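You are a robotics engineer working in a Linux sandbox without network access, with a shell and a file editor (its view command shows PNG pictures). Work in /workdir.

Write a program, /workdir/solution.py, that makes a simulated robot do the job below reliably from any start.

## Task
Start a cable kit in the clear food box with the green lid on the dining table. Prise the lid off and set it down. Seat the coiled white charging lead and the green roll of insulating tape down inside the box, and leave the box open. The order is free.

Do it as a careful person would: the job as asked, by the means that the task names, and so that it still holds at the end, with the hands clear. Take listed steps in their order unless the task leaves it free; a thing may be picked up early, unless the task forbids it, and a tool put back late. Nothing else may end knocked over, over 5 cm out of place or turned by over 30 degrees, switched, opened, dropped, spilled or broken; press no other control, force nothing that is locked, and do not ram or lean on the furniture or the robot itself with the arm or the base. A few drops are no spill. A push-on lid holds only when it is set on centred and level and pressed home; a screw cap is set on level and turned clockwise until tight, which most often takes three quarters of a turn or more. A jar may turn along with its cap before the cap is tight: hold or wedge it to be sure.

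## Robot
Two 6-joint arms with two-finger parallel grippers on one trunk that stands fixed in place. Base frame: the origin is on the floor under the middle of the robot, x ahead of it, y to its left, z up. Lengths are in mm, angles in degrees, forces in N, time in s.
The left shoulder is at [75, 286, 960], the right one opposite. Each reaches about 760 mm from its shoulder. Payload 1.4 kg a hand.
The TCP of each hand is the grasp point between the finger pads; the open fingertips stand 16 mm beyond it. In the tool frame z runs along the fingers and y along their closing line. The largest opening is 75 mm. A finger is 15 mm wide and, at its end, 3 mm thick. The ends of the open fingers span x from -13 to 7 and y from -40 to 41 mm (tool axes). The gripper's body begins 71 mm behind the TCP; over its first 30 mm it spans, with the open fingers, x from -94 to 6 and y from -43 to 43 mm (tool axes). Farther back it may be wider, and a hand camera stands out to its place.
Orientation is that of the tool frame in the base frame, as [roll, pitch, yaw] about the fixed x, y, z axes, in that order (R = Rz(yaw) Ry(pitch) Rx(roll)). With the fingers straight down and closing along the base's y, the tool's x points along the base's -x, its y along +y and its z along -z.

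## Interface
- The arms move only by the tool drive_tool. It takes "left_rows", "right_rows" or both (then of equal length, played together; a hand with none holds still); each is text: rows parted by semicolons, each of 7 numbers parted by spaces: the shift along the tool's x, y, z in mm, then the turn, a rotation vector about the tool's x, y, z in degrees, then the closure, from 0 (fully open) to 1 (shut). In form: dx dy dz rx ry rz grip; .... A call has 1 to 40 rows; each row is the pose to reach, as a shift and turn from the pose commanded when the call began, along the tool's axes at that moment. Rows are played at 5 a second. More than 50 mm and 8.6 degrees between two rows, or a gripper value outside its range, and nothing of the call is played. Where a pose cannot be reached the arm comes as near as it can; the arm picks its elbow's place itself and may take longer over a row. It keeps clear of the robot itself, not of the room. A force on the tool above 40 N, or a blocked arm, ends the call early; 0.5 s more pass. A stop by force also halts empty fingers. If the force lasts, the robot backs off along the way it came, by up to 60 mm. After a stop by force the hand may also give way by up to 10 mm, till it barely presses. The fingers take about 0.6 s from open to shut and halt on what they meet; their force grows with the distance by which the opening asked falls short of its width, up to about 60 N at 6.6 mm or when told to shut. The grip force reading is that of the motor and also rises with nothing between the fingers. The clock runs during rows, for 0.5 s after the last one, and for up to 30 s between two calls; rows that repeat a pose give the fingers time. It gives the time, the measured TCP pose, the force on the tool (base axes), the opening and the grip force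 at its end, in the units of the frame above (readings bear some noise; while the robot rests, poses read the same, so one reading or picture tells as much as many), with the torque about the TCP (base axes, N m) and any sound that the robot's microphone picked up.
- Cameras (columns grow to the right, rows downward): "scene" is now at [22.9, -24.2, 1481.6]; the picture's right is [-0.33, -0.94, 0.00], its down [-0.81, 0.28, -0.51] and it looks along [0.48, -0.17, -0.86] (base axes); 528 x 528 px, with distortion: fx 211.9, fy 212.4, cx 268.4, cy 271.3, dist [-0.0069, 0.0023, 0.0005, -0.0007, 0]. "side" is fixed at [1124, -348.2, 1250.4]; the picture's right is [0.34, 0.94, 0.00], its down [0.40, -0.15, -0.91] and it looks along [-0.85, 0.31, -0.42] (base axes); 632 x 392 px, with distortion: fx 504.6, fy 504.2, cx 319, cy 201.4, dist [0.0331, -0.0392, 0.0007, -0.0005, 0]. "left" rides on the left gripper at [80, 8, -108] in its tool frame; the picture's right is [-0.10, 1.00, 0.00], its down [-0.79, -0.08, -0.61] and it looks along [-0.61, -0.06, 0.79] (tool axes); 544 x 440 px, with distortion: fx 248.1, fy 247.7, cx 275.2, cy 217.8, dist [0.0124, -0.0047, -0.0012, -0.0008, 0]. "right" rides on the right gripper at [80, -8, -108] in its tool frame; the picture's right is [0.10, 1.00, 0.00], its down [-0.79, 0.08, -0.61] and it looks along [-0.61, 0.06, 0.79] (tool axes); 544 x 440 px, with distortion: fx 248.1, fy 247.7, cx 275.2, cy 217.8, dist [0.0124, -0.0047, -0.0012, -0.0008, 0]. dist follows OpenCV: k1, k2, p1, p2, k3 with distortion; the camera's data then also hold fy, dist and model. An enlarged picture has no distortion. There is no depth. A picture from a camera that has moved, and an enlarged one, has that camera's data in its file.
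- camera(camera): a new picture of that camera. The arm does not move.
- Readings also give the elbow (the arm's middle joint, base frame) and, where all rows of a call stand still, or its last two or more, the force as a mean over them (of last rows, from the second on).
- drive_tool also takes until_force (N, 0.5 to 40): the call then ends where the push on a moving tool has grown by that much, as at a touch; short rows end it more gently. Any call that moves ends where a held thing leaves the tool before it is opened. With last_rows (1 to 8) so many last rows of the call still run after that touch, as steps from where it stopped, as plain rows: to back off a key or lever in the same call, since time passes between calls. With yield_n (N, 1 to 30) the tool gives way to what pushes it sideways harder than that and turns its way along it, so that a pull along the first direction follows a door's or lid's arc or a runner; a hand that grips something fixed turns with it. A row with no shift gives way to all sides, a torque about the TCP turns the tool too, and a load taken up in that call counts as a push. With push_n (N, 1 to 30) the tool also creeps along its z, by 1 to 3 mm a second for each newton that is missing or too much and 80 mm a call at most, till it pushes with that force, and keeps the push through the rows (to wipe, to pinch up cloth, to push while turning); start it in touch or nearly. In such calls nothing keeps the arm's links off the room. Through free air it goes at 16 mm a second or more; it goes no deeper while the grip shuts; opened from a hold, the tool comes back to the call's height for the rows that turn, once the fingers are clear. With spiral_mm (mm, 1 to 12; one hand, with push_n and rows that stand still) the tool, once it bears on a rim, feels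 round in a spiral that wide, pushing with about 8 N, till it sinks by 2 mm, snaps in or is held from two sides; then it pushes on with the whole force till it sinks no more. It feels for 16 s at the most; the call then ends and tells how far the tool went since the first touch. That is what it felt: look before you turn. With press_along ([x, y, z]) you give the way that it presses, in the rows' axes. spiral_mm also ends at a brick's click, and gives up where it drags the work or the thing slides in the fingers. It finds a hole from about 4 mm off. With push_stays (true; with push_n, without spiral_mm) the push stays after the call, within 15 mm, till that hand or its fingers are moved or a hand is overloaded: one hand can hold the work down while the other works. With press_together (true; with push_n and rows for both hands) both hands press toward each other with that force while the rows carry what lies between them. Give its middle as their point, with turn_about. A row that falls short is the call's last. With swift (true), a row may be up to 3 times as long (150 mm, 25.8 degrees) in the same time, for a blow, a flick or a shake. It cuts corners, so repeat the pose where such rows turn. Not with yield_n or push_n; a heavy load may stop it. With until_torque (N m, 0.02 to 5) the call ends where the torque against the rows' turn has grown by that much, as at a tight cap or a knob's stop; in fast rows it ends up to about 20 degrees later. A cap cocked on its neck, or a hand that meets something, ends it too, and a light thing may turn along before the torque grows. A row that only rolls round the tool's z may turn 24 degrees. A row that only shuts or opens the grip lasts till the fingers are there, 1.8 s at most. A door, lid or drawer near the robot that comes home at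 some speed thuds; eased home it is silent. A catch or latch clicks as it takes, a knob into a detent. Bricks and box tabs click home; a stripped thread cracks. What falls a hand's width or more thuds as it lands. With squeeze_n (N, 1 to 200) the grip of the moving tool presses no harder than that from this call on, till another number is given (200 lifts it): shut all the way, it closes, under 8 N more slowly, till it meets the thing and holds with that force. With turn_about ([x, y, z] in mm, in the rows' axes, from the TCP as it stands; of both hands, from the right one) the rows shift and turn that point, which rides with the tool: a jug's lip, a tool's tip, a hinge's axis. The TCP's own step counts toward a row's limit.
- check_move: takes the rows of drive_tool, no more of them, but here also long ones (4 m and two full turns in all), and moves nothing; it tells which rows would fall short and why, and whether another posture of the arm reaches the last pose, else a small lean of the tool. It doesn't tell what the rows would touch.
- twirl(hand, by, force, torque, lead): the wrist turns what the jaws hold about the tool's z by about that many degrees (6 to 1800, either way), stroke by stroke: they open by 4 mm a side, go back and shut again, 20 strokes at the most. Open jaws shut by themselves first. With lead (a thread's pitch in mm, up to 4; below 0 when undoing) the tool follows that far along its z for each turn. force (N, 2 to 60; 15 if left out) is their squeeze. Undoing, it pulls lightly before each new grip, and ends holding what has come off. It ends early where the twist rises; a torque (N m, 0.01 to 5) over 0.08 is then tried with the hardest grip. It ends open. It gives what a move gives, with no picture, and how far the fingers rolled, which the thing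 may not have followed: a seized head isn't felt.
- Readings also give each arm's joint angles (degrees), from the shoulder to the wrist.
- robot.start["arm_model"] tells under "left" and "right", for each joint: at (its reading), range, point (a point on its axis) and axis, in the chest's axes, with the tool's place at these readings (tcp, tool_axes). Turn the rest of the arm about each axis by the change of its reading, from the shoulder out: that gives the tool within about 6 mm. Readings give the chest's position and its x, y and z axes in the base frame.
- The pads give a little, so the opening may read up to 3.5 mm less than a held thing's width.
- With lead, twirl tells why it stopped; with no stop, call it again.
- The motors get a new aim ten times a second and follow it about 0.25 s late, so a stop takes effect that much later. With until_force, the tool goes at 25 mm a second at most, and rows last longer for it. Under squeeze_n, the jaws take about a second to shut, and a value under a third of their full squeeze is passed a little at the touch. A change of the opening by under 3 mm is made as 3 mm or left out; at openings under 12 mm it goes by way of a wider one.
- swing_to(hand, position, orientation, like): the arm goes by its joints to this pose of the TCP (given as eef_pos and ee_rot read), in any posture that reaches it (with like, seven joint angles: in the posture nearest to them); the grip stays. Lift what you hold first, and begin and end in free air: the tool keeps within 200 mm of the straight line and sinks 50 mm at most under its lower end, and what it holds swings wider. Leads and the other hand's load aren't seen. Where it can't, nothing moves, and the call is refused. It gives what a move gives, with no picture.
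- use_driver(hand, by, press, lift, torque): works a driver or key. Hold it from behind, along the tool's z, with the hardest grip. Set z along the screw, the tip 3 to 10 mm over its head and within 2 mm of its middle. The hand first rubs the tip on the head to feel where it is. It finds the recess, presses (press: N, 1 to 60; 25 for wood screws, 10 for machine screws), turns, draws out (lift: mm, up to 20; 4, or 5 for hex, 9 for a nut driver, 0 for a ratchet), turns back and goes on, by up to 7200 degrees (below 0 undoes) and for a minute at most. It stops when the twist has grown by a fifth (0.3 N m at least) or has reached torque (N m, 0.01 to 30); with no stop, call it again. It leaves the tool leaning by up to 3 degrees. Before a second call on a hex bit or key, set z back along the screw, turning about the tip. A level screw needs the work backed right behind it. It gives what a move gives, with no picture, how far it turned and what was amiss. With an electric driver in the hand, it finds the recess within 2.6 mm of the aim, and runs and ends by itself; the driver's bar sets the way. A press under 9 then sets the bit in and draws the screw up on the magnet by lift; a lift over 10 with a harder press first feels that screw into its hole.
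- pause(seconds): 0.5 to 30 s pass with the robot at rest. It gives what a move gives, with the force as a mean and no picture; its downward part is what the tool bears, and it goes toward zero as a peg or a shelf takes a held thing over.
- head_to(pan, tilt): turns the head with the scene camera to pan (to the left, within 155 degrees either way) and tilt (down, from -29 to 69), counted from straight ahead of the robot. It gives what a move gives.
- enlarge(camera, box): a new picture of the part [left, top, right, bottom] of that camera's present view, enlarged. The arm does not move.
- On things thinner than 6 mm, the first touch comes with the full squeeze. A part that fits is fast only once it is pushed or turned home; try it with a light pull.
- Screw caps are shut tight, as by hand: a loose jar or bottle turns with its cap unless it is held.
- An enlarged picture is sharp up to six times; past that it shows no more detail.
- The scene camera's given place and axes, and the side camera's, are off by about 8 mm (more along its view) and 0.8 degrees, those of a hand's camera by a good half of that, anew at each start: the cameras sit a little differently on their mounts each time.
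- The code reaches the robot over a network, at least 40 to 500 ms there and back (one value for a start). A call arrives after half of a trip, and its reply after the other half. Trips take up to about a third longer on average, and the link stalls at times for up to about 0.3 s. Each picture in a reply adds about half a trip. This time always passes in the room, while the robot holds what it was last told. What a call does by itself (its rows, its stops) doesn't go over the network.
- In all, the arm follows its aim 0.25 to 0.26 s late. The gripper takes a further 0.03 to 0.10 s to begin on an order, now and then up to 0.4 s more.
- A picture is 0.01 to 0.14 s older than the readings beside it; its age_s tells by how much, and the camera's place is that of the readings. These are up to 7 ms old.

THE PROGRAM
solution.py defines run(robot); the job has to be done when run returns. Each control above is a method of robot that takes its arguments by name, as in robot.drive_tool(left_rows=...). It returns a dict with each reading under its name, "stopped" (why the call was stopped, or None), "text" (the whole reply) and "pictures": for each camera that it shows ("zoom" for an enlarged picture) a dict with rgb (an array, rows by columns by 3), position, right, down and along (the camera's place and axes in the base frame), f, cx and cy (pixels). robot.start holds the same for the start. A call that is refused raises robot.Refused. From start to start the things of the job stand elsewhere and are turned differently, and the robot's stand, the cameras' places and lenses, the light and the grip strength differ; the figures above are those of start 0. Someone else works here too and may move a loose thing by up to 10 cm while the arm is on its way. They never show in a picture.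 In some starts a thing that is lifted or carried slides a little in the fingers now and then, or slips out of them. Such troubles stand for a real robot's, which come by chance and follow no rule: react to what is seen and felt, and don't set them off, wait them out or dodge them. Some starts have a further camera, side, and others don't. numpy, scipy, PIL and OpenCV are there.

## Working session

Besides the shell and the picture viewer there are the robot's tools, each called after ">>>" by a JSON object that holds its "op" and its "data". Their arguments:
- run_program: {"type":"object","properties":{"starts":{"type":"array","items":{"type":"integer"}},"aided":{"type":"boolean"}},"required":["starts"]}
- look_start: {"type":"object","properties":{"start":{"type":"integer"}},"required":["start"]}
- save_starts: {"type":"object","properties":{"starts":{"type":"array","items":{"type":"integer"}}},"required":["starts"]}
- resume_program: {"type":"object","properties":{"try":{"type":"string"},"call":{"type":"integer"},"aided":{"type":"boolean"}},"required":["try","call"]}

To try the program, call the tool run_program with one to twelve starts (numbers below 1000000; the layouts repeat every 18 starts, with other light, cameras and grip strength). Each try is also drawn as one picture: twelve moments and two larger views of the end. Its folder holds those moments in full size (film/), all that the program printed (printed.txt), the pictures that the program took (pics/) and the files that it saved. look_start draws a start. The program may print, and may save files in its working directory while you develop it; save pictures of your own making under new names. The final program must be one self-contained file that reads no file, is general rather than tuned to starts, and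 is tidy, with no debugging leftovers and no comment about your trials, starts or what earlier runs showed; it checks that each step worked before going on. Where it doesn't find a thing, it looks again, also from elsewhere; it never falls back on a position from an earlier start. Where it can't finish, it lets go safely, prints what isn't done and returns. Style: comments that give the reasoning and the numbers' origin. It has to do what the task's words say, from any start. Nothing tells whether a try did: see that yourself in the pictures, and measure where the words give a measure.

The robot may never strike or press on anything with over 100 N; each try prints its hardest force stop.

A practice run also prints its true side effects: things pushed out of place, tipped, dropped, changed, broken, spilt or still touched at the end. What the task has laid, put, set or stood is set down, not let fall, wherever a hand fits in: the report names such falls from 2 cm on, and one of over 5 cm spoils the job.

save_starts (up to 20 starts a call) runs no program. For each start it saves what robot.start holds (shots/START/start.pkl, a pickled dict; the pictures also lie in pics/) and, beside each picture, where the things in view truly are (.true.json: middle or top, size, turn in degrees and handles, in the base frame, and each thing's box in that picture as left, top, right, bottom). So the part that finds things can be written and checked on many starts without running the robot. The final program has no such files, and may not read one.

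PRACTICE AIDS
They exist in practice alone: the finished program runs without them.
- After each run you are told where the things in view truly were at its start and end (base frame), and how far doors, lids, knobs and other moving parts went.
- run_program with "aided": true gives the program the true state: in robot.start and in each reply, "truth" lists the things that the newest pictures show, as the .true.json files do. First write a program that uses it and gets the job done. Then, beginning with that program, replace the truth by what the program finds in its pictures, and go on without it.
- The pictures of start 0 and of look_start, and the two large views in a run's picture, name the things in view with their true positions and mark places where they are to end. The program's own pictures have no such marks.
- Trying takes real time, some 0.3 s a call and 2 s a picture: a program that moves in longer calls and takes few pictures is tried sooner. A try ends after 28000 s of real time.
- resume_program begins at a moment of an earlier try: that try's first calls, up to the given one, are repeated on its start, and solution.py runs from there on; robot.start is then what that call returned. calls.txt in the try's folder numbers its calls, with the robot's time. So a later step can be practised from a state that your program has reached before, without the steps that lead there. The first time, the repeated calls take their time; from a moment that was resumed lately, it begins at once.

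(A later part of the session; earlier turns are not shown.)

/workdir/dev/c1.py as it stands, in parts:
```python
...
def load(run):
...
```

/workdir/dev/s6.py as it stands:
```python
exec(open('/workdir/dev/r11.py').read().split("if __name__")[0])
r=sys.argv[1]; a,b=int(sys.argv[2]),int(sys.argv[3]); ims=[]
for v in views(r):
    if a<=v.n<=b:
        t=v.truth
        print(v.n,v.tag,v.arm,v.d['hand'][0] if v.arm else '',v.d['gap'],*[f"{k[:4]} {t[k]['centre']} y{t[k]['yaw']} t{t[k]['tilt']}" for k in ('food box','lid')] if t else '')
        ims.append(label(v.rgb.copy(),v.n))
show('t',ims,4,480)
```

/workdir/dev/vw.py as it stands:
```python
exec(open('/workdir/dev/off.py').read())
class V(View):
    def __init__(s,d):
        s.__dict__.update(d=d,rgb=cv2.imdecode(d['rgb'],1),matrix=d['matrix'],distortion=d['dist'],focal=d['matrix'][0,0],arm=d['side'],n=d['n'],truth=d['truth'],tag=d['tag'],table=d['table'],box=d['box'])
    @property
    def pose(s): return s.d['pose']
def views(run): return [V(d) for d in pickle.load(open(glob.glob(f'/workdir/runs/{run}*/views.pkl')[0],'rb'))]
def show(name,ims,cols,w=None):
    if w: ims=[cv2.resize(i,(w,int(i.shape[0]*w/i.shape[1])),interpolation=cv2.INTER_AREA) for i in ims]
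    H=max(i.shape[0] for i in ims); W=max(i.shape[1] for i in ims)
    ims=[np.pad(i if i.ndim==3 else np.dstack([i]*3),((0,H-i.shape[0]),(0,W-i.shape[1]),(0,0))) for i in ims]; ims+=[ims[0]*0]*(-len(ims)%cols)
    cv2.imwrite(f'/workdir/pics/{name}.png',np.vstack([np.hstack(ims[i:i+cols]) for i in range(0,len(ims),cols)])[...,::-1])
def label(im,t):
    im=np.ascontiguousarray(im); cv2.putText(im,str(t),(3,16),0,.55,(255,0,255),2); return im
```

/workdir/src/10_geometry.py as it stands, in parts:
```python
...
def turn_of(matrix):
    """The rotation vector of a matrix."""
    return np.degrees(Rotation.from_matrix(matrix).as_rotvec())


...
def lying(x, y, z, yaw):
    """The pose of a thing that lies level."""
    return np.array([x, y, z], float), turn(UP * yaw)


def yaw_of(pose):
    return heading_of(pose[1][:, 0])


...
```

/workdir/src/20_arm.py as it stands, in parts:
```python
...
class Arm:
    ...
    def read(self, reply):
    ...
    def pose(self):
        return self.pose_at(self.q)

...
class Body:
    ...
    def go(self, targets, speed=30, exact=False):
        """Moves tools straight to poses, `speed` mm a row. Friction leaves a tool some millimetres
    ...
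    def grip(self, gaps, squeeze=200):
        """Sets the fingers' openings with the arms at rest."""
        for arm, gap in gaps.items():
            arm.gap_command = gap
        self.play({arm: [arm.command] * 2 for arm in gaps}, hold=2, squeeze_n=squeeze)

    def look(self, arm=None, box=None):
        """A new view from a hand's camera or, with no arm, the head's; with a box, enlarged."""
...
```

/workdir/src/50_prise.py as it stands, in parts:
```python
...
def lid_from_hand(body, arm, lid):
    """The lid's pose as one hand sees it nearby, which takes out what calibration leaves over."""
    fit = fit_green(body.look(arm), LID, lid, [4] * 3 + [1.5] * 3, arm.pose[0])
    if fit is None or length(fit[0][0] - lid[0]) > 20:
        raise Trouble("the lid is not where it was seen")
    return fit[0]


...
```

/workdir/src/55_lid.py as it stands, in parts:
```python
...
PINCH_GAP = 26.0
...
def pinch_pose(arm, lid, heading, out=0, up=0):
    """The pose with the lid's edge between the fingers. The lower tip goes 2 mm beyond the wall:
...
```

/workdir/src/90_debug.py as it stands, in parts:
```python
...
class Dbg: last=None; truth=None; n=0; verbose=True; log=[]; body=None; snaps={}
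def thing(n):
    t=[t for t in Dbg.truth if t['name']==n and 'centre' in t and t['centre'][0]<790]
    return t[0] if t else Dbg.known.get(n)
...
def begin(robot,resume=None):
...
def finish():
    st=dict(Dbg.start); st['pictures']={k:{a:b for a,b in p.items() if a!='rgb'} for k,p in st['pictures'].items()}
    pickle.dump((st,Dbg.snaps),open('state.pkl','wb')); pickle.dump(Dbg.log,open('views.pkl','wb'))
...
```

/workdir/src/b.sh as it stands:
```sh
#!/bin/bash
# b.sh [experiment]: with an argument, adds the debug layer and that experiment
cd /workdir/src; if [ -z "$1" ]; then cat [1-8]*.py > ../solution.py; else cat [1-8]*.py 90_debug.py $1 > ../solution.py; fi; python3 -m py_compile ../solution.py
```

```bash
cd /workdir/runs; for d in 061_*; do echo "== $d"; grep -v '^adjust\|^\[.*SEEN\|^<<' $d/printed.txt | cut -c1-190; grep SEEN $d/printed.txt | tail -1; done
```

```text
== 061_start17
box [530, 0, 795] y0 t0 | lid [530, 0, 828] y0 t0 | coil [699, -151, 771] y129 t0 | tape [523, 185, 769] y-114 t0
>> [34] prise  ([532.   7. 837.] ) left (51 19)
[55] l [476.5  76.3 818.5] F[-1 15  1] g17 ; r [512.3 -71.4 820.3] F[  0 -13   3] g66  pop box [531, -1, 795] y4 t0 | lid [531, -1, 830] y3 t1
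>> [64] take_lid_off 
Trouble: the lid is not where it was seen.
>> [75] take_lid_off 
Trouble: the lid is not where it was seen.
>> [87] take_lid_off 
Trouble: the lid is not where it was seen.
>> [98] take_lid_off 
[120] r [ 501.2 -245.3  816.8] F[-2  0  9] g37  snap box [560, -191, 795] y-48 t0 | lid [561, -191, 829] y-49 t0
>> [128] take_lid_off 
>> [158] take_lid_off 
>> [187] take_lid_off 
[202] r [ 499.2 -273.   876.6] F[0 0 1] g0 stopped in row 12 (right hand): the held thing left the tool; the commanded pose is now the measured one  box [523, -215, 817] y-23 t27 | lid [529,
Trouble: an arm met something on its way.
>> [210] take_lid_off 
>> [240] take_lid_off 
>> [270] take_lid_off 
Trouble: there is no room for the lid.
>> [275] take_lid_off 
Trouble: there is no room for the lid.
>> [280] take_lid_off 
Trouble: there is no room for the lid.
>> [285] take_lid_off 
Trouble: there is no room for the lid.
>> [290] take_lid_off 
Trouble: there is no room for the lid.
>> [295] take_lid_off 
Trouble: there is no room for the lid.
Not done: take the lid off, seat the lead, seat the tape
[295] SEEN lid [ 647 -458  837] -46 box [ 647 -458  833] -46 lead [ 703 -140  786] 39 tape [524 193 783] 0
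== 061_start37
box [530, 0, 795] y0 t0 | lid [530, 0, 828] y0 t0 | coil [589, -289, 771] y52 t0 | tape [563, 191, 769] y-39 t0
>> [34] prise  ([535.  -3. 839.] ) left (51 19)
[56] l [481.1  69.4 822.4] F[-5 15  2] g24 ; r [516.8 -80.6 822.6] F[  3 -13   4] g66  pop box [534, 0, 797] y4 t2 | lid [534, -1, 832] y3 t4
>> [65] take_lid_off 
>> [99] pack  lead (35 right [552.  -8. 792.] [561. -15. 792.] 60 68 0) -52 68
>> [139] pack  tape (35 left [494. -22. 789.] [485. -10. 789.] -30 68 -22) -30 68
The lid is off, and the lead and the tape lie in the open box.
[177] SEEN lid [716 114 775] 33 box [526  -9 835] 1 lead [558 -16 792] 77 tape [483  -8 789] -0
== 061_start38
box [480, -50, 795] y0 t0 | lid [480, -50, 828] y0 t0 | coil [594, -291, 771] y135 t0 | tape [568, 164, 769] y135 t0
>> [34] prise  ([469. -56. 837.] ) left (51 19)
[58] l [407.6  12.2 816.1] F[-3 18  1] g10 ; r [ 447.5 -134.5  820.8] F[  3 -15   2] g66  pop box [482, -54, 795] y4 t0 | lid [482, -53, 830] y3 t1
>> [67] take_lid_off 
>> [97] pack  lead (35 right [490. -61. 790.] [498. -68. 790.] 60 68 0) 44 68
>> [137] pack  tape (33 left [436. -49. 787.] [428. -41. 787.] 0 68 22) -15 68
The lid is off, and the lead and the tape lie in the open box.
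[175] SEEN lid [494 273 773] 29 box [472 -62 833] 1 lead [497 -70 790] 56 tape [426 -39 787] 0
== 061_start39
box [530, -50, 795] y0 t0 | lid [530, -50, 828] y0 t0 | coil [471, -281, 771] y-86 t0 | tape [579, 76, 769] y140 t0
>> [34] prise  ([526. -49. 836.] ) left (51 19)
[56] l [468.8  19.  823.1] F[-3 14 -1] g24 ; r [ 504.9 -131.3  818.8] F[  0 -13   2] g66  pop box [533, -53, 796] y4 t1 | lid [533, -53, 833] y3 t3
>> [65] take_lid_off 
>> [98] pack  lead (35 right [545. -54. 789.] [554. -61. 789.] 60 68 0) 5 68
>> [134] pack  tape (35 left [490. -40. 786.] [482. -32. 786.] 0 68 22) -15 68
   fit 174 tape 0.50 [-7.9  6.2  0. ]
   fit 174 tape 0.50 [-6.9  5.4  0. ]
The lid is off, and the lead and the tape lie in the open box.
[174] SEEN lid [732  41 772] 46 box [528 -54 832] 1 lead [557 -61 789] 70 tape [478 -27 786] 1
== 061_start40
box [530, 50, 795] y0 t0 | lid [530, 50, 828] y0 t0 | coil [647, -231, 771] y-40 t0 | tape [500, 252, 769] y-52 t0
>> [34] prise  ([533.  46. 836.] ) right (51 19)
[53] l [512.9 129.8 818.3] F[ 2 10 -1] g66 ; r [476.8 -25.4 823.7] F[ -3 -11   0] g24  pop box [532, 54, 795] y-3 t0 | lid [531, 53, 833] y-3 t3
>> [62] take_lid_off 
>> [95] pack  lead (31 right [548.  47. 789.] [568.  50. 789.] 75 52 0) 47 52
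>> [138] pack  tape (32 left [502.  20. 786.] [494.  12. 786.] -15 68 -22) -15 68
The lid is off, and the lead and the tape lie in the open box.
[174] SEEN lid [679 203 772] 23 box [540  36 832] 1 lead [568  47 789] 70 tape [494  14 786] 1
== 061_start42
box [530, 50, 795] y0 t0 | lid [530, 50, 828] y0 t0 | coil [534, -101, 771] y180 t0 | tape [482, 187, 769] y-99 t0
>> [34] prise  ([526.  57. 836.] ) right (51 19)
[58] l [505.9 134.4 820.7] F[ 3 16  2] g66 ; r [466.8 -12.9 818. ] F[ -2 -19   0] g10  pop box [530, 53, 796] y-4 t1 | lid [530, 52, 831] y-4 t1
>> [67] take_lid_off 
>> [101] pack  lead (31 right [537.  60. 789.] [554.  63. 789.] 75 52 0) 86 52
Trouble: the lead is not where it was seen.
>> [112] pack  lead (35 left [541.  52. 789.] [549.  59. 789.] -60 68 0) -94 68
>> [153] pack  tape (32 left [484.  44. 786.] [476.  37. 786.] -15 68 -22) -15 68
The lid is off, and the lead and the tape lie in the open box.
[187] SEEN lid [716 129 772] 26 box [521  57 832] -4 lead [546  58 789] -55 tape [474  45 786] 0
```

```bash
cd /workdir; python3 dev/s6.py 061_start17 65 121 | cut -c1-200; python3 - <<'E'
import sys; sys.argv=['x']
exec(open('/workdir/dev/r11.py').read().split("if __name__")[0])
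show('t',[label(v.rgb.copy(),v.n) for v in views('061_start17') if 65<=v.n<=121 and v.arm],4,480)
E
```

```text
66 lid_from_hand right [ 541.8 -120.8  897.3] 25.9 food [530.0, -1.0, 795.0] y4.0 t0 lid [530.0, -1.0, 829.0] y3.0 t0
69 lid_from_hand right [538.8 -99.9 859. ] 25.9 food [530.0, -1.0, 795.0] y4.0 t0 lid [530.0, -1.0, 829.0] y3.0 t0
72 survey None  None food [530.0, -1.0, 795.0] y4.0 t0 lid [530.0, -1.0, 829.0] y3.0 t0
73 find_lid None  None food [530.0, -1.0, 795.0] y4.0 t0 lid [530.0, -1.0, 829.0] y3.0 t0
74 search None  None food [530.0, -1.0, 795.0] y4.0 t0 lid [530.0, -1.0, 829.0] y3.0 t0
75 search None  None food [530.0, -1.0, 795.0] y4.0 t0 lid [530.0, -1.0, 829.0] y3.0 t0
77 lid_from_hand right [ 541.  -121.   896.1] 25.9 food [530.0, -1.0, 795.0] y4.0 t0 lid [530.0, -1.0, 829.0] y3.0 t0
81 lid_from_hand right [ 538.7 -100.   857.9] 25.9 food [530.0, -1.0, 795.0] y4.0 t0 lid [530.0, -1.0, 829.0] y3.0 t0
84 survey None  None food [530.0, -1.0, 795.0] y4.0 t0 lid [530.0, -1.0, 829.0] y3.0 t0
85 find_lid None  None food [530.0, -1.0, 795.0] y4.0 t0 lid [530.0, -1.0, 829.0] y3.0 t0
86 search None  None food [530.0, -1.0, 795.0] y4.0 t0 lid [530.0, -1.0, 829.0] y3.0 t0
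87 search None  None food [530.0, -1.0, 795.0] y4.0 t0 lid [530.0, -1.0, 829.0] y3.0 t0
89 lid_from_hand right [ 541.7 -120.2  896.7] 25.9 food [530.0, -1.0, 795.0] y4.0 t0 lid [530.0, -1.0, 829.0] y3.0 t0
92 lid_from_hand right [ 538.6 -100.5  857.6] 25.9 food [530.0, -1.0, 795.0] y4.0 t0 lid [530.0, -1.0, 829.0] y3.0 t0
95 survey None  None food [530.0, -1.0, 795.0] y4.0 t0 lid [530.0, -1.0, 829.0] y3.0 t0
96 find_lid None  None food [530.0, -1.0, 795.0] y4.0 t0 lid [530.0, -1.0, 829.0] y3.0 t0
97 search None  None food [530.0, -1.0, 795.0] y4.0 t0 lid [530.0, -1.0, 829.0] y3.0 t0
98 search None  None food [530.0, -1.0, 795.0] y4.0 t0 lid [530.0, -1.0, 829.0] y3.0 t0
100 lid_from_hand right [ 540.9 -120.9  899.3] 25.9 food [530.0, -1.0, 795.0] y4.0 t0 lid [530.0, -1.0, 829.0] y3.0 t0
104 lid_from_hand right [539.5 -99.8 859.4] 25.9 food [530.0, -1.0, 795.0] y4.0 t0 lid [530.0, -1.0, 829.0] y3.0 t0
108 lid_from_hand right [538.4 -83.6 837. ] 25.9 food [530.0, -1.0, 795.0] y4.0 t0 lid [530.0, -1.0, 829.0] y3.0 t0
113 held_lid right [535.  -68.2 876.8] 8.5 food [529.0, 4.0, 831.0] y3.0 t6 lid [529.0, 7.0, 867.0] y2.0 t5
116 held_lid right [ 497.2 -244.   847.1] 8.5 food [554.0, -197.0, 803.0] y-49.0 t8 lid [557.0, -194.0, 837.0] y-50.0 t8
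```

View /workdir/pics/t.png

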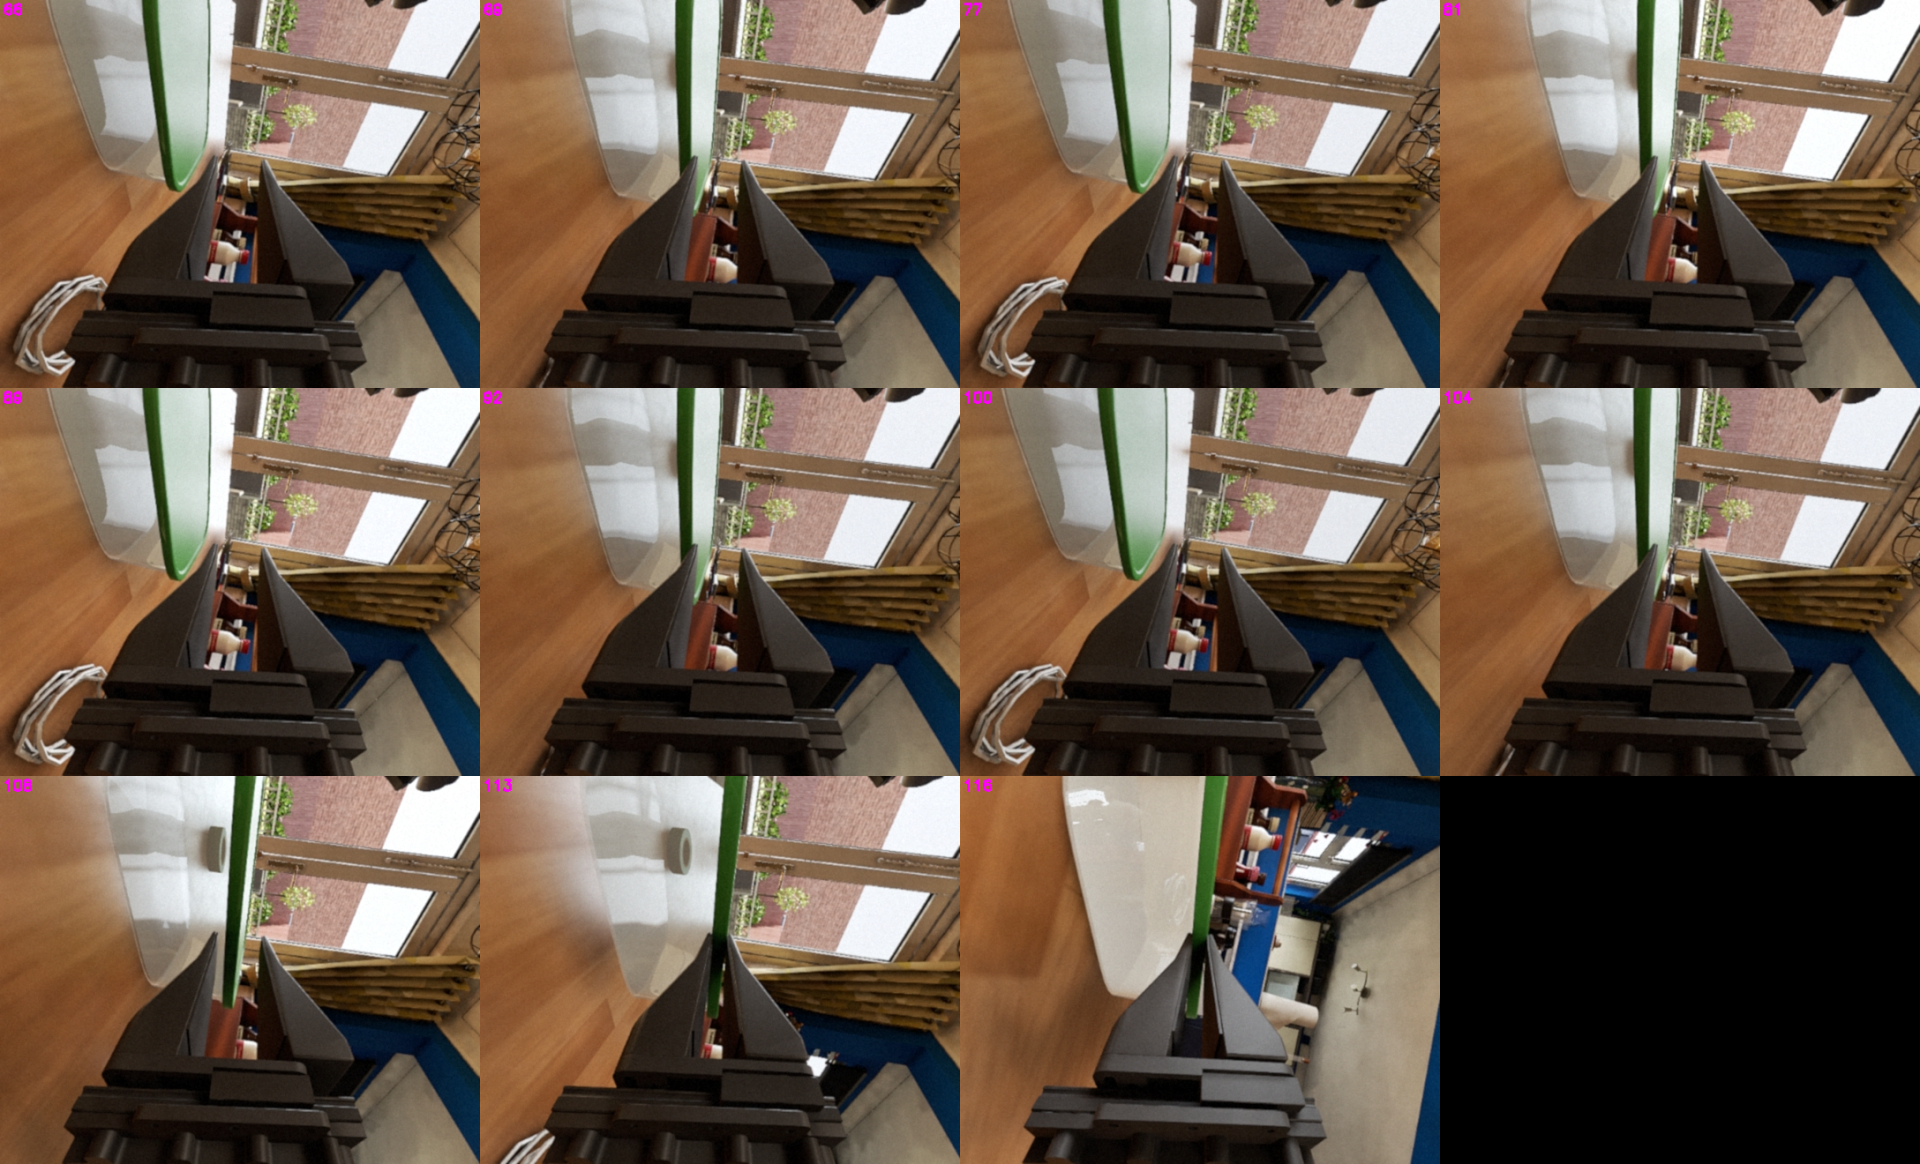

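```bash
cd /workdir/src; cat > x26.py <<'E'
RES=('061_start17',98)
def rel(body,arm,tag):
    v=body.look(arm,[200,120,350,270]); b,l=thing('food box'),thing('lid')
    print(f"{tag:14}",arm.pose[0],f'g{arm.gap:.1f}','box',b['centre'],b['yaw'],'t',b['tilt'],b['foot_top_z'],'lid',l['centre'],l['yaw'],'t',l['tilt'],l['foot_top_z'],body.sounds)
def run(robot):
    body=begin(robot,RES); Dbg.verbose=None
    sc=pickle.load(open(f'/workdir/runs/{RES[0]}/scenes.pkl','rb'))[0]; lid=sc[RES[1]]['poses']['lid']
    arm=body.right; heading=90
    try:
      for depth,dz in ((0,0),(0,-3),(0,4),(2,0)):
        print('--- out',depth,'dz',dz)
        arm.gap_command=PINCH_GAP
        body.go({arm:pinch_pose(arm,lid,heading,30,0)},20)
        body.go({arm:pinch_pose(arm,lid,heading,14,0)},15,exact=True)
        lid=lid_from_hand(body,arm,lid); lid=lying(*lid[0],yaw_of(lid))
        body.go({arm:pinch_pose(arm,lid,heading,14,0)},15,exact=True)
        lid=lid_from_hand(body,arm,lid); print('lid',lid[0],turn_of(lid[1]))
        body.go({arm:pinch_pose(arm,lid,heading,depth,dz)},4,exact=True); rel(body,arm,'in'); print('goal',pinch_pose(arm,lid,heading,depth,dz)[0])
        body.grip({arm:0}); rel(body,arm,'shut')
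        for up in (10,20,35):
            body.go({arm:pinch_pose(arm,lid,heading,depth+2*up/55,up)},6); rel(body,arm,f'up {up}')
        body.go({arm:pinch_pose(arm,lid,heading,depth+1,dz)},5); body.grip({arm:PINCH_GAP}); rel(body,arm,'open')
        body.go({arm:pinch_pose(arm,lid,heading,30,0)},8)
    finally: finish()
E
./b.sh x26.py
```

```text
(no output)
```

>>> {"op": "resume_program", "data": {"try": "061_start17", "call": 98, "aided": true}}

```text
start 17: the program ran to its end; ended at 280 s after 95 calls; force stops 0; side effects: none; picture: runs/062_start17/film.png
truly, at the start (base frame, mm): food box middle [530.0, 0.0, 795.0], turned 0.0 degrees; coiled charging lead middle [699.0, -151.0, 771.0], turned 129.0 degrees; food box top [530.0, 0.0, 764.0], turned 0.0 degrees; insulating tape middle [523.0, 185.0, 769.0], turned -114.0 degrees; lid middle [530.0, 0.0, 828.0], turned 0.0 degrees
truly, at the end (base frame, mm): food box middle [520.0, 13.0, 795.0], turned 4.0 degrees; coiled charging lead middle [699.0, -151.0, 771.0], turned 129.0 degrees; food box top [520.0, 13.0, 764.0], turned 4.0 degrees; insulating tape middle [523.0, 185.0, 769.0], turned -114.0 degrees; lid middle [521.0, 19.0, 832.0], turned 5.0 degrees; salt mill middle [853.0, -94.0, 810.0], turned -90.0 degrees; salt mill top middle [853.0, -94.0, 881.0], turned to 0.0 degrees (shut 0.0, open 360.0); mill tray middle [898.0, -88.0, 767.0], turned -82.0 degrees; chilli sauce bottle middle [902.0, 19.0, 829.0], turned -30.0 degrees; lid middle [902.0, 19.0, 886.0], turned -30.0 degrees; wallet flap middle [922.0, -205.0, 780.0], turned to -0.0 degrees (shut 0.0, open 175.0); pepper mill middle [942.0, -82.0, 810.0], turned -90.0 degrees; pepper mill top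 middle [942.0, -82.0, 881.0], turned to 0.0 degrees (shut 0.0, open 360.0); wallet middle [922.0, -205.0, 766.0], turned -86.0 degrees; mayonnaise bottle middle [902.0, 104.0, 847.0], turned -40.0 degrees; lid middle [902.0, 104.0, 921.0], turned -40.0 degrees
truly, parts that move: salt mill top turns from 0 (shut) to 360 (open) degrees: 0 at the start, 0 to 0 on the way, 0 at the end; pepper mill top turns from 0 (shut) to 360 (open) degrees: 0 at the start, 0 to 0 on the way, 0 at the end; wallet flap turns from 0 (shut) to 175 (open) degrees: -0 at the start, -0 to -0 on the way, -0 at the end
829.9]
shut           [538.4 -64.5 834.2] g8.5 box [526.0, 11.0, 795.0] 5.0 t 0 [760.0, 829.0] lid [525.0, 11.0, 830.0] 5.0 t 1 [824.0, 836.0] 
up 10          [536.4 -65.8 836.2] g8.5 box [523.0, 11.0, 795.0] 4.0 t 0 [760.0, 829.0] lid [523.0, 11.0, 831.0] 5.0 t 1 [824.0, 837.0] 
up 20          [535.7 -66.2 845. ] g8.5 box [523.0, 11.0, 795.0] 4.0 t 0 [760.0, 829.0] lid [522.0, 11.0, 838.0] 5.0 t 3 [829.0, 847.0] 
up 35          [534.8 -66.5 858.5] g8.5 box [523.0, 11.0, 795.0] 4.0 t 0 [760.0, 829.0] lid [521.0, 11.0, 851.0] 5.0 t 4 [840.0, 861.0] 
open           [535.9 -66.2 839.9] g26.3 box [523.0, 11.0, 795.0] 4.0 t 0 [760.0, 829.0] lid [523.0, 11.0, 829.0] 4.0 t 0 [825.0, 834.0] 
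--- out 0 dz 4
lid [531.8  11.7 836.3] [ 0.  -0.3  3.6]
in             [536.7 -64.1 835.9] g26.3 box [523.0, 11.0, 795.0] 4.0 t 0 [760.0, 829.0] lid [523.0, 11.0, 829.0] 4.0 t 0 [825.0, 834.0] 
goal [536.6 -64.6 837.2]
shut           [536.2 -64.1 835.2] g8.5 box [523.0, 12.0, 795.0] 4.0 t 0 [760.0, 829.0] lid [523.0, 11.0, 831.0] 4.0 t 1 [825.0, 837.0] 
up 10          [534.  -65.7 835.6] g8.5 box [520.0, 11.0, 795.0] 4.0 t 0 [760.0, 829.0] lid [520.0, 11.0, 831.0] 5.0 t 2 [823.0, 839.0] 
up 20          [534.9 -65.5 847.1] g8.1 box [519.0, 11.0, 795.0] 4.0 t 0 [760.0, 829.0] lid [520.0, 11.0, 840.0] 5.0 t 3 [830.0, 850.0] 
up 35          [535.4 -65.9 861.3] g8.1 box [519.0, 11.0, 795.0] 4.0 t 0 [760.0, 829.0] lid [520.0, 11.0, 854.0] 5.0 t 3 [844.0, 864.0] 
open           [535.4 -65.7 843.9] g26.3 box [520.0, 11.0, 795.0] 4.0 t 0 [760.0, 829.0] lid [521.0, 14.0, 831.0] 5.0 t 3 [822.0, 841.0] 
--- out 2 dz 0
lid [531.6  12.4 841.3] [0.5 0.4 3.7]
in             [535.6 -65.4 837.6] g26.3 box [520.0, 11.0, 795.0] 4.0 t 0 [760.0, 829.0] lid [521.0, 14.0, 831.0] 5.0 t 3 [822.0, 841.0] 
goal [536.6 -66.  837.5]
shut           [535.4 -65.5 841. ] g0.0 box [520.0, 13.0, 795.0] 4.0 t 0 [760.0, 829.0] lid [521.0, 19.0, 832.0] 5.0 t 3 [822.0, 843.0] 
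up 10          [533.8 -67.9 842.3] g0.0 box [520.0, 13.0, 795.0] 4.0 t 0 [760.0, 829.0] lid [521.0, 19.0, 832.0] 5.0 t 3 [822.0, 843.0] 
up 20          [534.4 -67.2 850.5] g0.0 box [520.0, 13.0, 795.0] 4.0 t 0 [760.0, 829.0] lid [521.0, 19.0, 832.0] 5.0 t 3 [822.0, 843.0] 
up 35          [535.5 -67.5 866.1] g0.0 box [520.0, 13.0, 795.0] 4.0 t 0 [760.0, 829.0] lid [521.0, 19.0, 832.0] 5.0 t 3 [822.0, 843.0] 
open           [535.  -66.9 844. ] g25.9 box [520.0, 13.0, 795.0] 4.0 t 0 [760.0, 829.0] lid [521.0, 19.0, 832.0] 5.0 t 3 [822.0, 843.0]
```

```bash
cd /workdir; cat runs/062_start17/printed.txt | cut -c1-200; python3 - <<'E'
import sys; sys.argv=['x']
exec(open('/workdir/dev/r11.py').read().split("if __name__")[0])
show('t',[label(v.rgb.copy(),v.n) for v in views('062_start17') if v.tag=='rel'],6,320)
E
```

```text
box [530, -1, 795] y4 t0 | coil [699, -151, 771] y129 t0 | tape [523, 185, 769] y-114 t0
--- out 0 dz 0
lid [531.4   7.9 835. ] [ 0.3 -0.1  3.8]
in             [536.3 -68.9 831. ] g25.9 box [530.0, 6.0, 795.0] 4.0 t 0 [760.0, 829.0] lid [530.0, 6.0, 829.0] 3.0 t 0 [825.0, 834.0] 
goal [536.6 -68.4 831.5]
shut           [536.3 -68.5 832.3] g8.5 box [530.0, 8.0, 795.0] 4.0 t 0 [760.0, 829.0] lid [530.0, 7.0, 830.0] 3.0 t 0 [825.0, 834.0] 
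up 10          [533.9 -69.9 833.8] g8.9 box [527.0, 7.0, 795.0] 4.0 t 0 [760.0, 829.0] lid [527.0, 7.0, 831.0] 3.0 t 1 [824.0, 838.0] 
up 20          [534.5 -69.7 842.5] g8.5 box [527.0, 7.0, 795.0] 4.0 t 0 [760.0, 829.0] lid [527.0, 7.0, 839.0] 3.0 t 1 [832.0, 846.0] 
up 35          [535.9 -70.2 859.3] g8.5 box [527.0, 7.0, 795.0] 4.0 t 0 [760.0, 829.0] lid [528.0, 7.0, 855.0] 3.0 t 1 [849.0, 862.0] 
open           [536.1 -70.1 837.7] g25.5 box [527.0, 7.0, 795.0] 4.0 t 0 [760.0, 829.0] lid [527.0, 8.0, 829.0] 4.0 t 0 [825.0, 834.0] 
--- out 0 dz -3
lid [531.6  10.5 833. ] [-2.3 -0.2  3.7]
in             [538.7 -64.4 835.4] g25.5 box [527.0, 9.0, 795.0] 4.0 t 0 [760.0, 829.0] lid [527.0, 9.0, 829.0] 4.0 t 0 [825.0, 834.0] 
goal [536.6 -66.1 829.9]
shut           [538.4 -64.5 834.2] g8.5 box [526.0, 11.0, 795.0] 5.0 t 0 [760.0, 829.0] lid [525.0, 11.0, 830.0] 5.0 t 1 [824.0, 836.0] 
up 10          [536.4 -65.8 836.2] g8.5 box [523.0, 11.0, 795.0] 4.0 t 0 [760.0, 829.0] lid [523.0, 11.0, 831.0] 5.0 t 1 [824.0, 837.0] 
up 20          [535.7 -66.2 845. ] g8.5 box [523.0, 11.0, 795.0] 4.0 t 0 [760.0, 829.0] lid [522.0, 11.0, 838.0] 5.0 t 3 [829.0, 847.0] 
up 35          [534.8 -66.5 858.5] g8.5 box [523.0, 11.0, 795.0] 4.0 t 0 [760.0, 829.0] lid [521.0, 11.0, 851.0] 5.0 t 4 [840.0, 861.0] 
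open           [535.9 -66.2 839.9] g26.3 box [523.0, 11.0, 795.0] 4.0 t 0 [760.0, 829.0] lid [523.0, 11.0, 829.0] 4.0 t 0 [825.0, 834.0] 
--- out 0 dz 4
lid [531.8  11.7 836.3] [ 0.  -0.3  3.6]
in             [536.7 -64.1 835.9] g26.3 box [523.0, 11.0, 795.0] 4.0 t 0 [760.0, 829.0] lid [523.0, 11.0, 829.0] 4.0 t 0 [825.0, 834.0] 
goal [536.6 -64.6 837.2]
shut           [536.2 -64.1 835.2] g8.5 box [523.0, 12.0, 795.0] 4.0 t 0 [760.0, 829.0] lid [523.0, 11.0, 831.0] 4.0 t 1 [825.0, 837.0] 
up 10          [534.  -65.7 835.6] g8.5 box [520.0, 11.0, 795.0] 4.0 t 0 [760.0, 829.0] lid [520.0, 11.0, 831.0] 5.0 t 2 [823.0, 839.0] 
up 20          [534.9 -65.5 847.1] g8.1 box [519.0, 11.0, 795.0] 4.0 t 0 [760.0, 829.0] lid [520.0, 11.0, 840.0] 5.0 t 3 [830.0, 850.0] 
up 35          [535.4 -65.9 861.3] g8.1 box [519.0, 11.0, 795.0] 4.0 t 0 [760.0, 829.0] lid [520.0, 11.0, 854.0] 5.0 t 3 [844.0, 864.0] 
open           [535.4 -65.7 843.9] g26.3 box [520.0, 11.0, 795.0] 4.0 t 0 [760.0, 829.0] lid [521.0, 14.0, 831.0] 5.0 t 3 [822.0, 841.0] 
--- out 2 dz 0
lid [531.6  12.4 841.3] [0.5 0.4 3.7]
in             [535.6 -65.4 837.6] g26.3 box [520.0, 11.0, 795.0] 4.0 t 0 [760.0, 829.0] lid [521.0, 14.0, 831.0] 5.0 t 3 [822.0, 841.0] 
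goal [536.6 -66.  837.5]
shut           [535.4 -65.5 841. ] g0.0 box [520.0, 13.0, 795.0] 4.0 t 0 [760.0, 829.0] lid [521.0, 19.0, 832.0] 5.0 t 3 [822.0, 843.0] 
up 10          [533.8 -67.9 842.3] g0.0 box [520.0, 13.0, 795.0] 4.0 t 0 [760.0, 829.0] lid [521.0, 19.0, 832.0] 5.0 t 3 [822.0, 843.0] 
up 20          [534.4 -67.2 850.5] g0.0 box [520.0, 13.0, 795.0] 4.0 t 0 [760.0, 829.0] lid [521.0, 19.0, 832.0] 5.0 t 3 [822.0, 843.0] 
up 35          [535.5 -67.5 866.1] g0.0 box [520.0, 13.0, 795.0] 4.0 t 0 [760.0, 829.0] lid [521.0, 19.0, 832.0] 5.0 t 3 [822.0, 843.0] 
open           [535.  -66.9 844. ] g25.9 box [520.0, 13.0, 795.0] 4.0 t 0 [760.0, 829.0] lid [521.0, 19.0, 832.0] 5.0 t 3 [822.0, 843.0] 
```

View /workdir/pics/t.png

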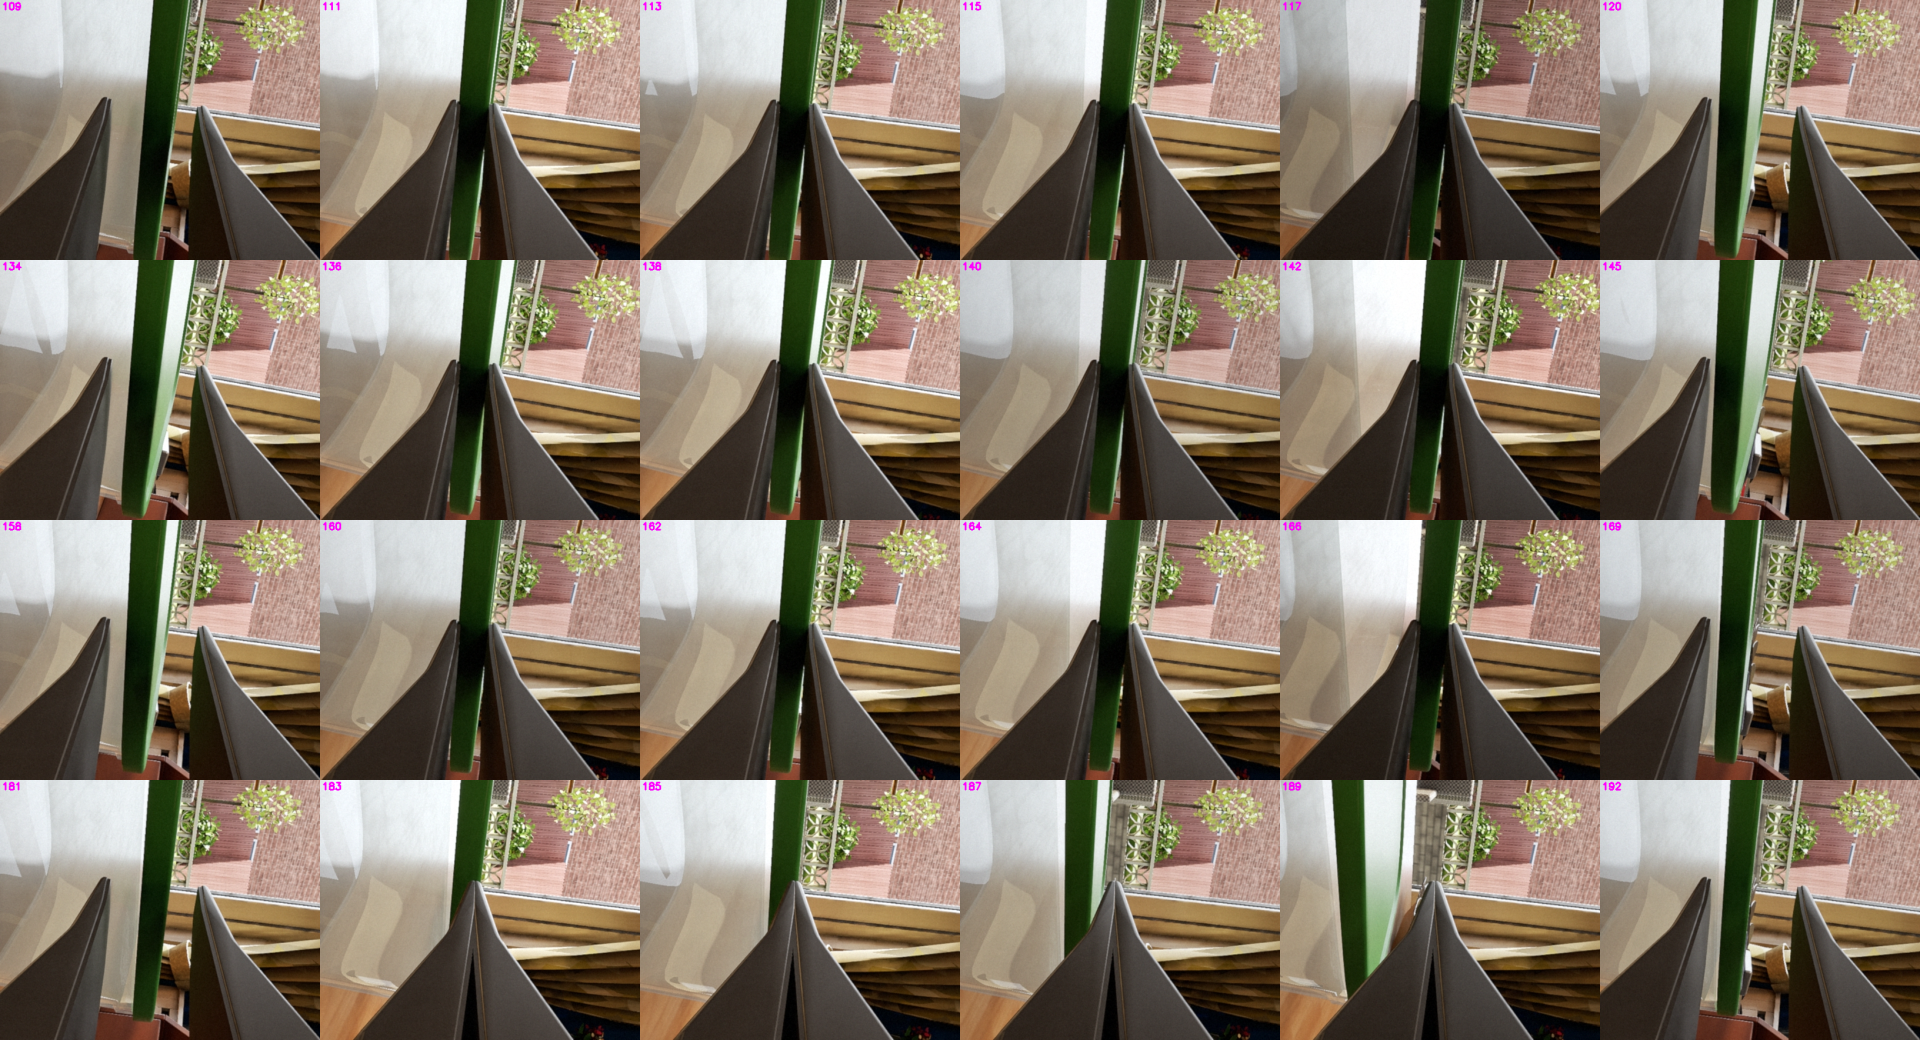

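```bash
cd /workdir; ls runs | tail -3; cat src/55_lid.py | sed -n 48,125p; for r in 056_start0 056_start5 056_start15 056_start17 061_start17 061_start37 061_start38 061_start39 061_start40 061_start42; do python3 - $r <<'E'
import sys,pickle
for d in pickle.load(open(f'/workdir/runs/{sys.argv[1]}/views.pkl','rb')):
    if d['tag']=='held_lid' and d['n']<135:
        t=d['truth']; print(sys.argv[1],d['n'],d['side'],d['hand'][0].round(),d['gap'],*[(t[k]['centre'],t[k]['tilt']) for k in ('food box','lid')])
E
done
```

```text
061_start40
061_start42
062_start17

def held_lid(body, arm, expected):
    """The lid's pose in the hand, as its camera sees it; in doubt, the pose last seen."""
    if arm.gap < 3:
        raise Trouble("the lid is not in the hand")
    fit = fit_green(body.look(arm), LID, chain(arm.pose, expected), [4] * 3 + [6] * 3, arm.pose[0])
    return (within(arm.pose, fit[0][0]), arm.pose[1].T @ fit[0][1]) if fit else expected


def lay_lid(body, arm, held, place, heading):
    """Carries the lid level to a place and lays it down, its far edge first."""
    pose = laying_pose(arm, held, place, heading, body.table)
    axes = aim(heading, PINCH_PITCH, -90 * arm.sign)
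    height = BOX.height + 3 * STICKING - placed(chain((np.zeros(3), axes), held), LID)[:, 2].min()
    if arm.pose[0][2] < body.table + height - STICKING:
        body.rise(arm, height, 8)
    body.go({arm: (np.r_[pose[0][:2], body.table + height], axes)}, 15)
    body.go({arm: (pose[0] + 20 * UP, pose[1])}, 12)
    held = held_lid(body, arm, held)
    pose = laying_pose(arm, held, place, heading, body.table - 1)
    body.creep(arm, pose, 4)
    # The near edge sinks with the lower finger, till that is just over the table.
    spare = placed(pose, hand_points(arm, 36))[:, 2].min() - body.table - 4
    for gap in (18, 27, 36):
        arm.gap_command = gap
        body.creep(arm, (pose[0] - UP * spare * (gap - 9) / 27, pose[1]), 3)
    body.shift(arm, -25 * level(heading))


def take_lid_off(scene):
    body, lid, things = scene.body, scene.poses[LID_KIND], scene.others(BOX, LID_KIND)
    plans = []
    for arm in body.arms:
        heading = next((h for h in (90, 86, 82, 78, 74) if all(
            arm.reaches(pinch_pose(arm, lid, h, out, up)) for out, up in ((0, 0), (30, 0), (0, LID_LIFT)))), None)
        if heading:
            pose = pinch_pose(arm, lid, heading)
            flat = pose[0], aim(-heading * arm.sign, 0, -90 * arm.sign)  # the lid lines up with the pads
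            held = within(flat, lid[0]), flat[1].T @ lid[1]
            laying = laying_place(scene, arm, held)
            room = room_for(placed(pinch_pose(arm, lid, heading, 15), hand_points(arm, PINCH_GAP)), things)
            if laying:
                plans.append((laying[0] + 10 * (90 - heading) - 10 * min(room, 15), arm, heading, held, laying[1:]))
    if not plans:
        raise Trouble("there is no room for the lid")
    _, arm, heading, held, laying = min(plans, key=lambda plan: plan[0])
    arm.gap_command = PINCH_GAP
    body.go({arm: pinch_pose(arm, lid, heading, 50, 60)})
    for out, up in ((30, 25), (14, 0)):
        lid = lid_from_hand(body, arm, lid)
        body.go({arm: pinch_pose(arm, lid, heading, out, up)}, 15, exact=True)
    lid = lid_from_hand(body, arm, lid)
    body.go({arm: pinch_pose(arm, lid, heading)}, 4, exact=True)
    body.grip({arm: 0})
    try:
        if arm.gap >= 3:
            body.go({arm: pinch_pose(arm, lid, heading, 2, LID_LIFT)}, 6)
        lay_lid(body, arm, held_lid(body, arm, held), *laying)
    except Trouble:
        if arm.gap < 3 or arm.gap_command:
            body.grip({arm: PINCH_GAP})
        else:  # still in the hand: back onto the box
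            body.rise(arm, SHUT_HEIGHT + LID_LIFT, 8)
            for up in (LID_LIFT, 2):
                body.go({arm: pinch_pose(arm, lid, heading, 2, up)}, 8)
            body.grip({arm: PINCH_GAP})
        body.shift(arm, -30 * level(heading_of(arm.pose[1][:, 2])))
        raise


056_start0 78 left [534.  31. 863.] 8.5 ([527.0, -57.0, 795.0], 0) ([527.0, -57.0, 860.0], 1)
056_start0 81 left [683. 137. 826.] 8.5 ([527.0, -57.0, 795.0], 0) ([715.0, 57.0, 810.0], 11)
056_start5 104 left [524. 126. 866.] 8.6 ([528.0, 46.0, 795.0], 0) ([529.0, 46.0, 861.0], 1)
056_start5 107 left [676. 234. 824.] 8.6 ([528.0, 46.0, 795.0], 0) ([717.0, 166.0, 805.0], 11)
056_start15 80 right [ 574. -127.  862.] 8.2 ([579.0, -43.0, 795.0], 0) ([580.0, -44.0, 858.0], 2)
056_start15 83 right [ 538. -414.  816.] 8.2 ([579.0, -43.0, 795.0], 0) ([600.0, -362.0, 800.0], 12)
056_start17 85 left [532.  88. 863.] 8.5 ([534.0, -5.0, 795.0], 0) ([532.0, -4.0, 859.0], 2)
056_start17 88 left [681. 190. 852.] 8.5 ([693.0, 19.0, 795.0], 0) ([713.0, 98.0, 841.0], 8)
061_start17 113 right [535. -68. 877.] 8.5 ([529.0, 4.0, 831.0], 6) ([529.0, 7.0, 867.0], 5)
061_start17 116 right [ 497. -244.  847.] 8.5 ([554.0, -197.0, 803.0], 8) ([557.0, -194.0, 837.0], 8)
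061_start37 80 left [530.  78. 882.] 8.4 ([527.0, -6.0, 795.0], 0) ([529.0, -5.0, 877.0], 2)
061_start37 83 left [681. 184. 826.] 8.4 ([527.0, -6.0, 795.0], 0) ([716.0, 116.0, 801.0], 16)
061_start38 81 left [465.  23. 881.] 8.4 ([481.0, -56.0, 795.0], 0) ([478.0, -55.0, 877.0], 1)
061_start38 84 left [460. 353. 830.] 8.4 ([481.0, -56.0, 795.0], 0) ([511.0, 284.0, 813.0], 11)
061_start39 80 left [519.  30. 879.] 8.4 ([528.0, -55.0, 795.0], 0) ([524.0, -54.0, 874.0], 2)
061_start39 83 left [668.  97. 829.] 8.2 ([528.0, -55.0, 795.0], 0) ([732.0, 36.0, 807.0], 15)
061_start40 77 left [516. 130. 883.] 8.3 ([529.0, 44.0, 795.0], 0) ([528.0, 45.0, 879.0], 1)
061_start40 80 left [634. 276. 828.] 8.3 ([529.0, 44.0, 795.0], 0) ([674.0, 206.0, 805.0], 14)
061_start42 82 left [520. 139. 882.] 8.5 ([525.0, 48.0, 795.0], 0) ([523.0, 46.0, 874.0], 3)
061_start42 85 left [688. 205. 823.] 8.5 ([525.0, 48.0, 795.0], 0) ([726.0, 119.0, 806.0], 13)
```

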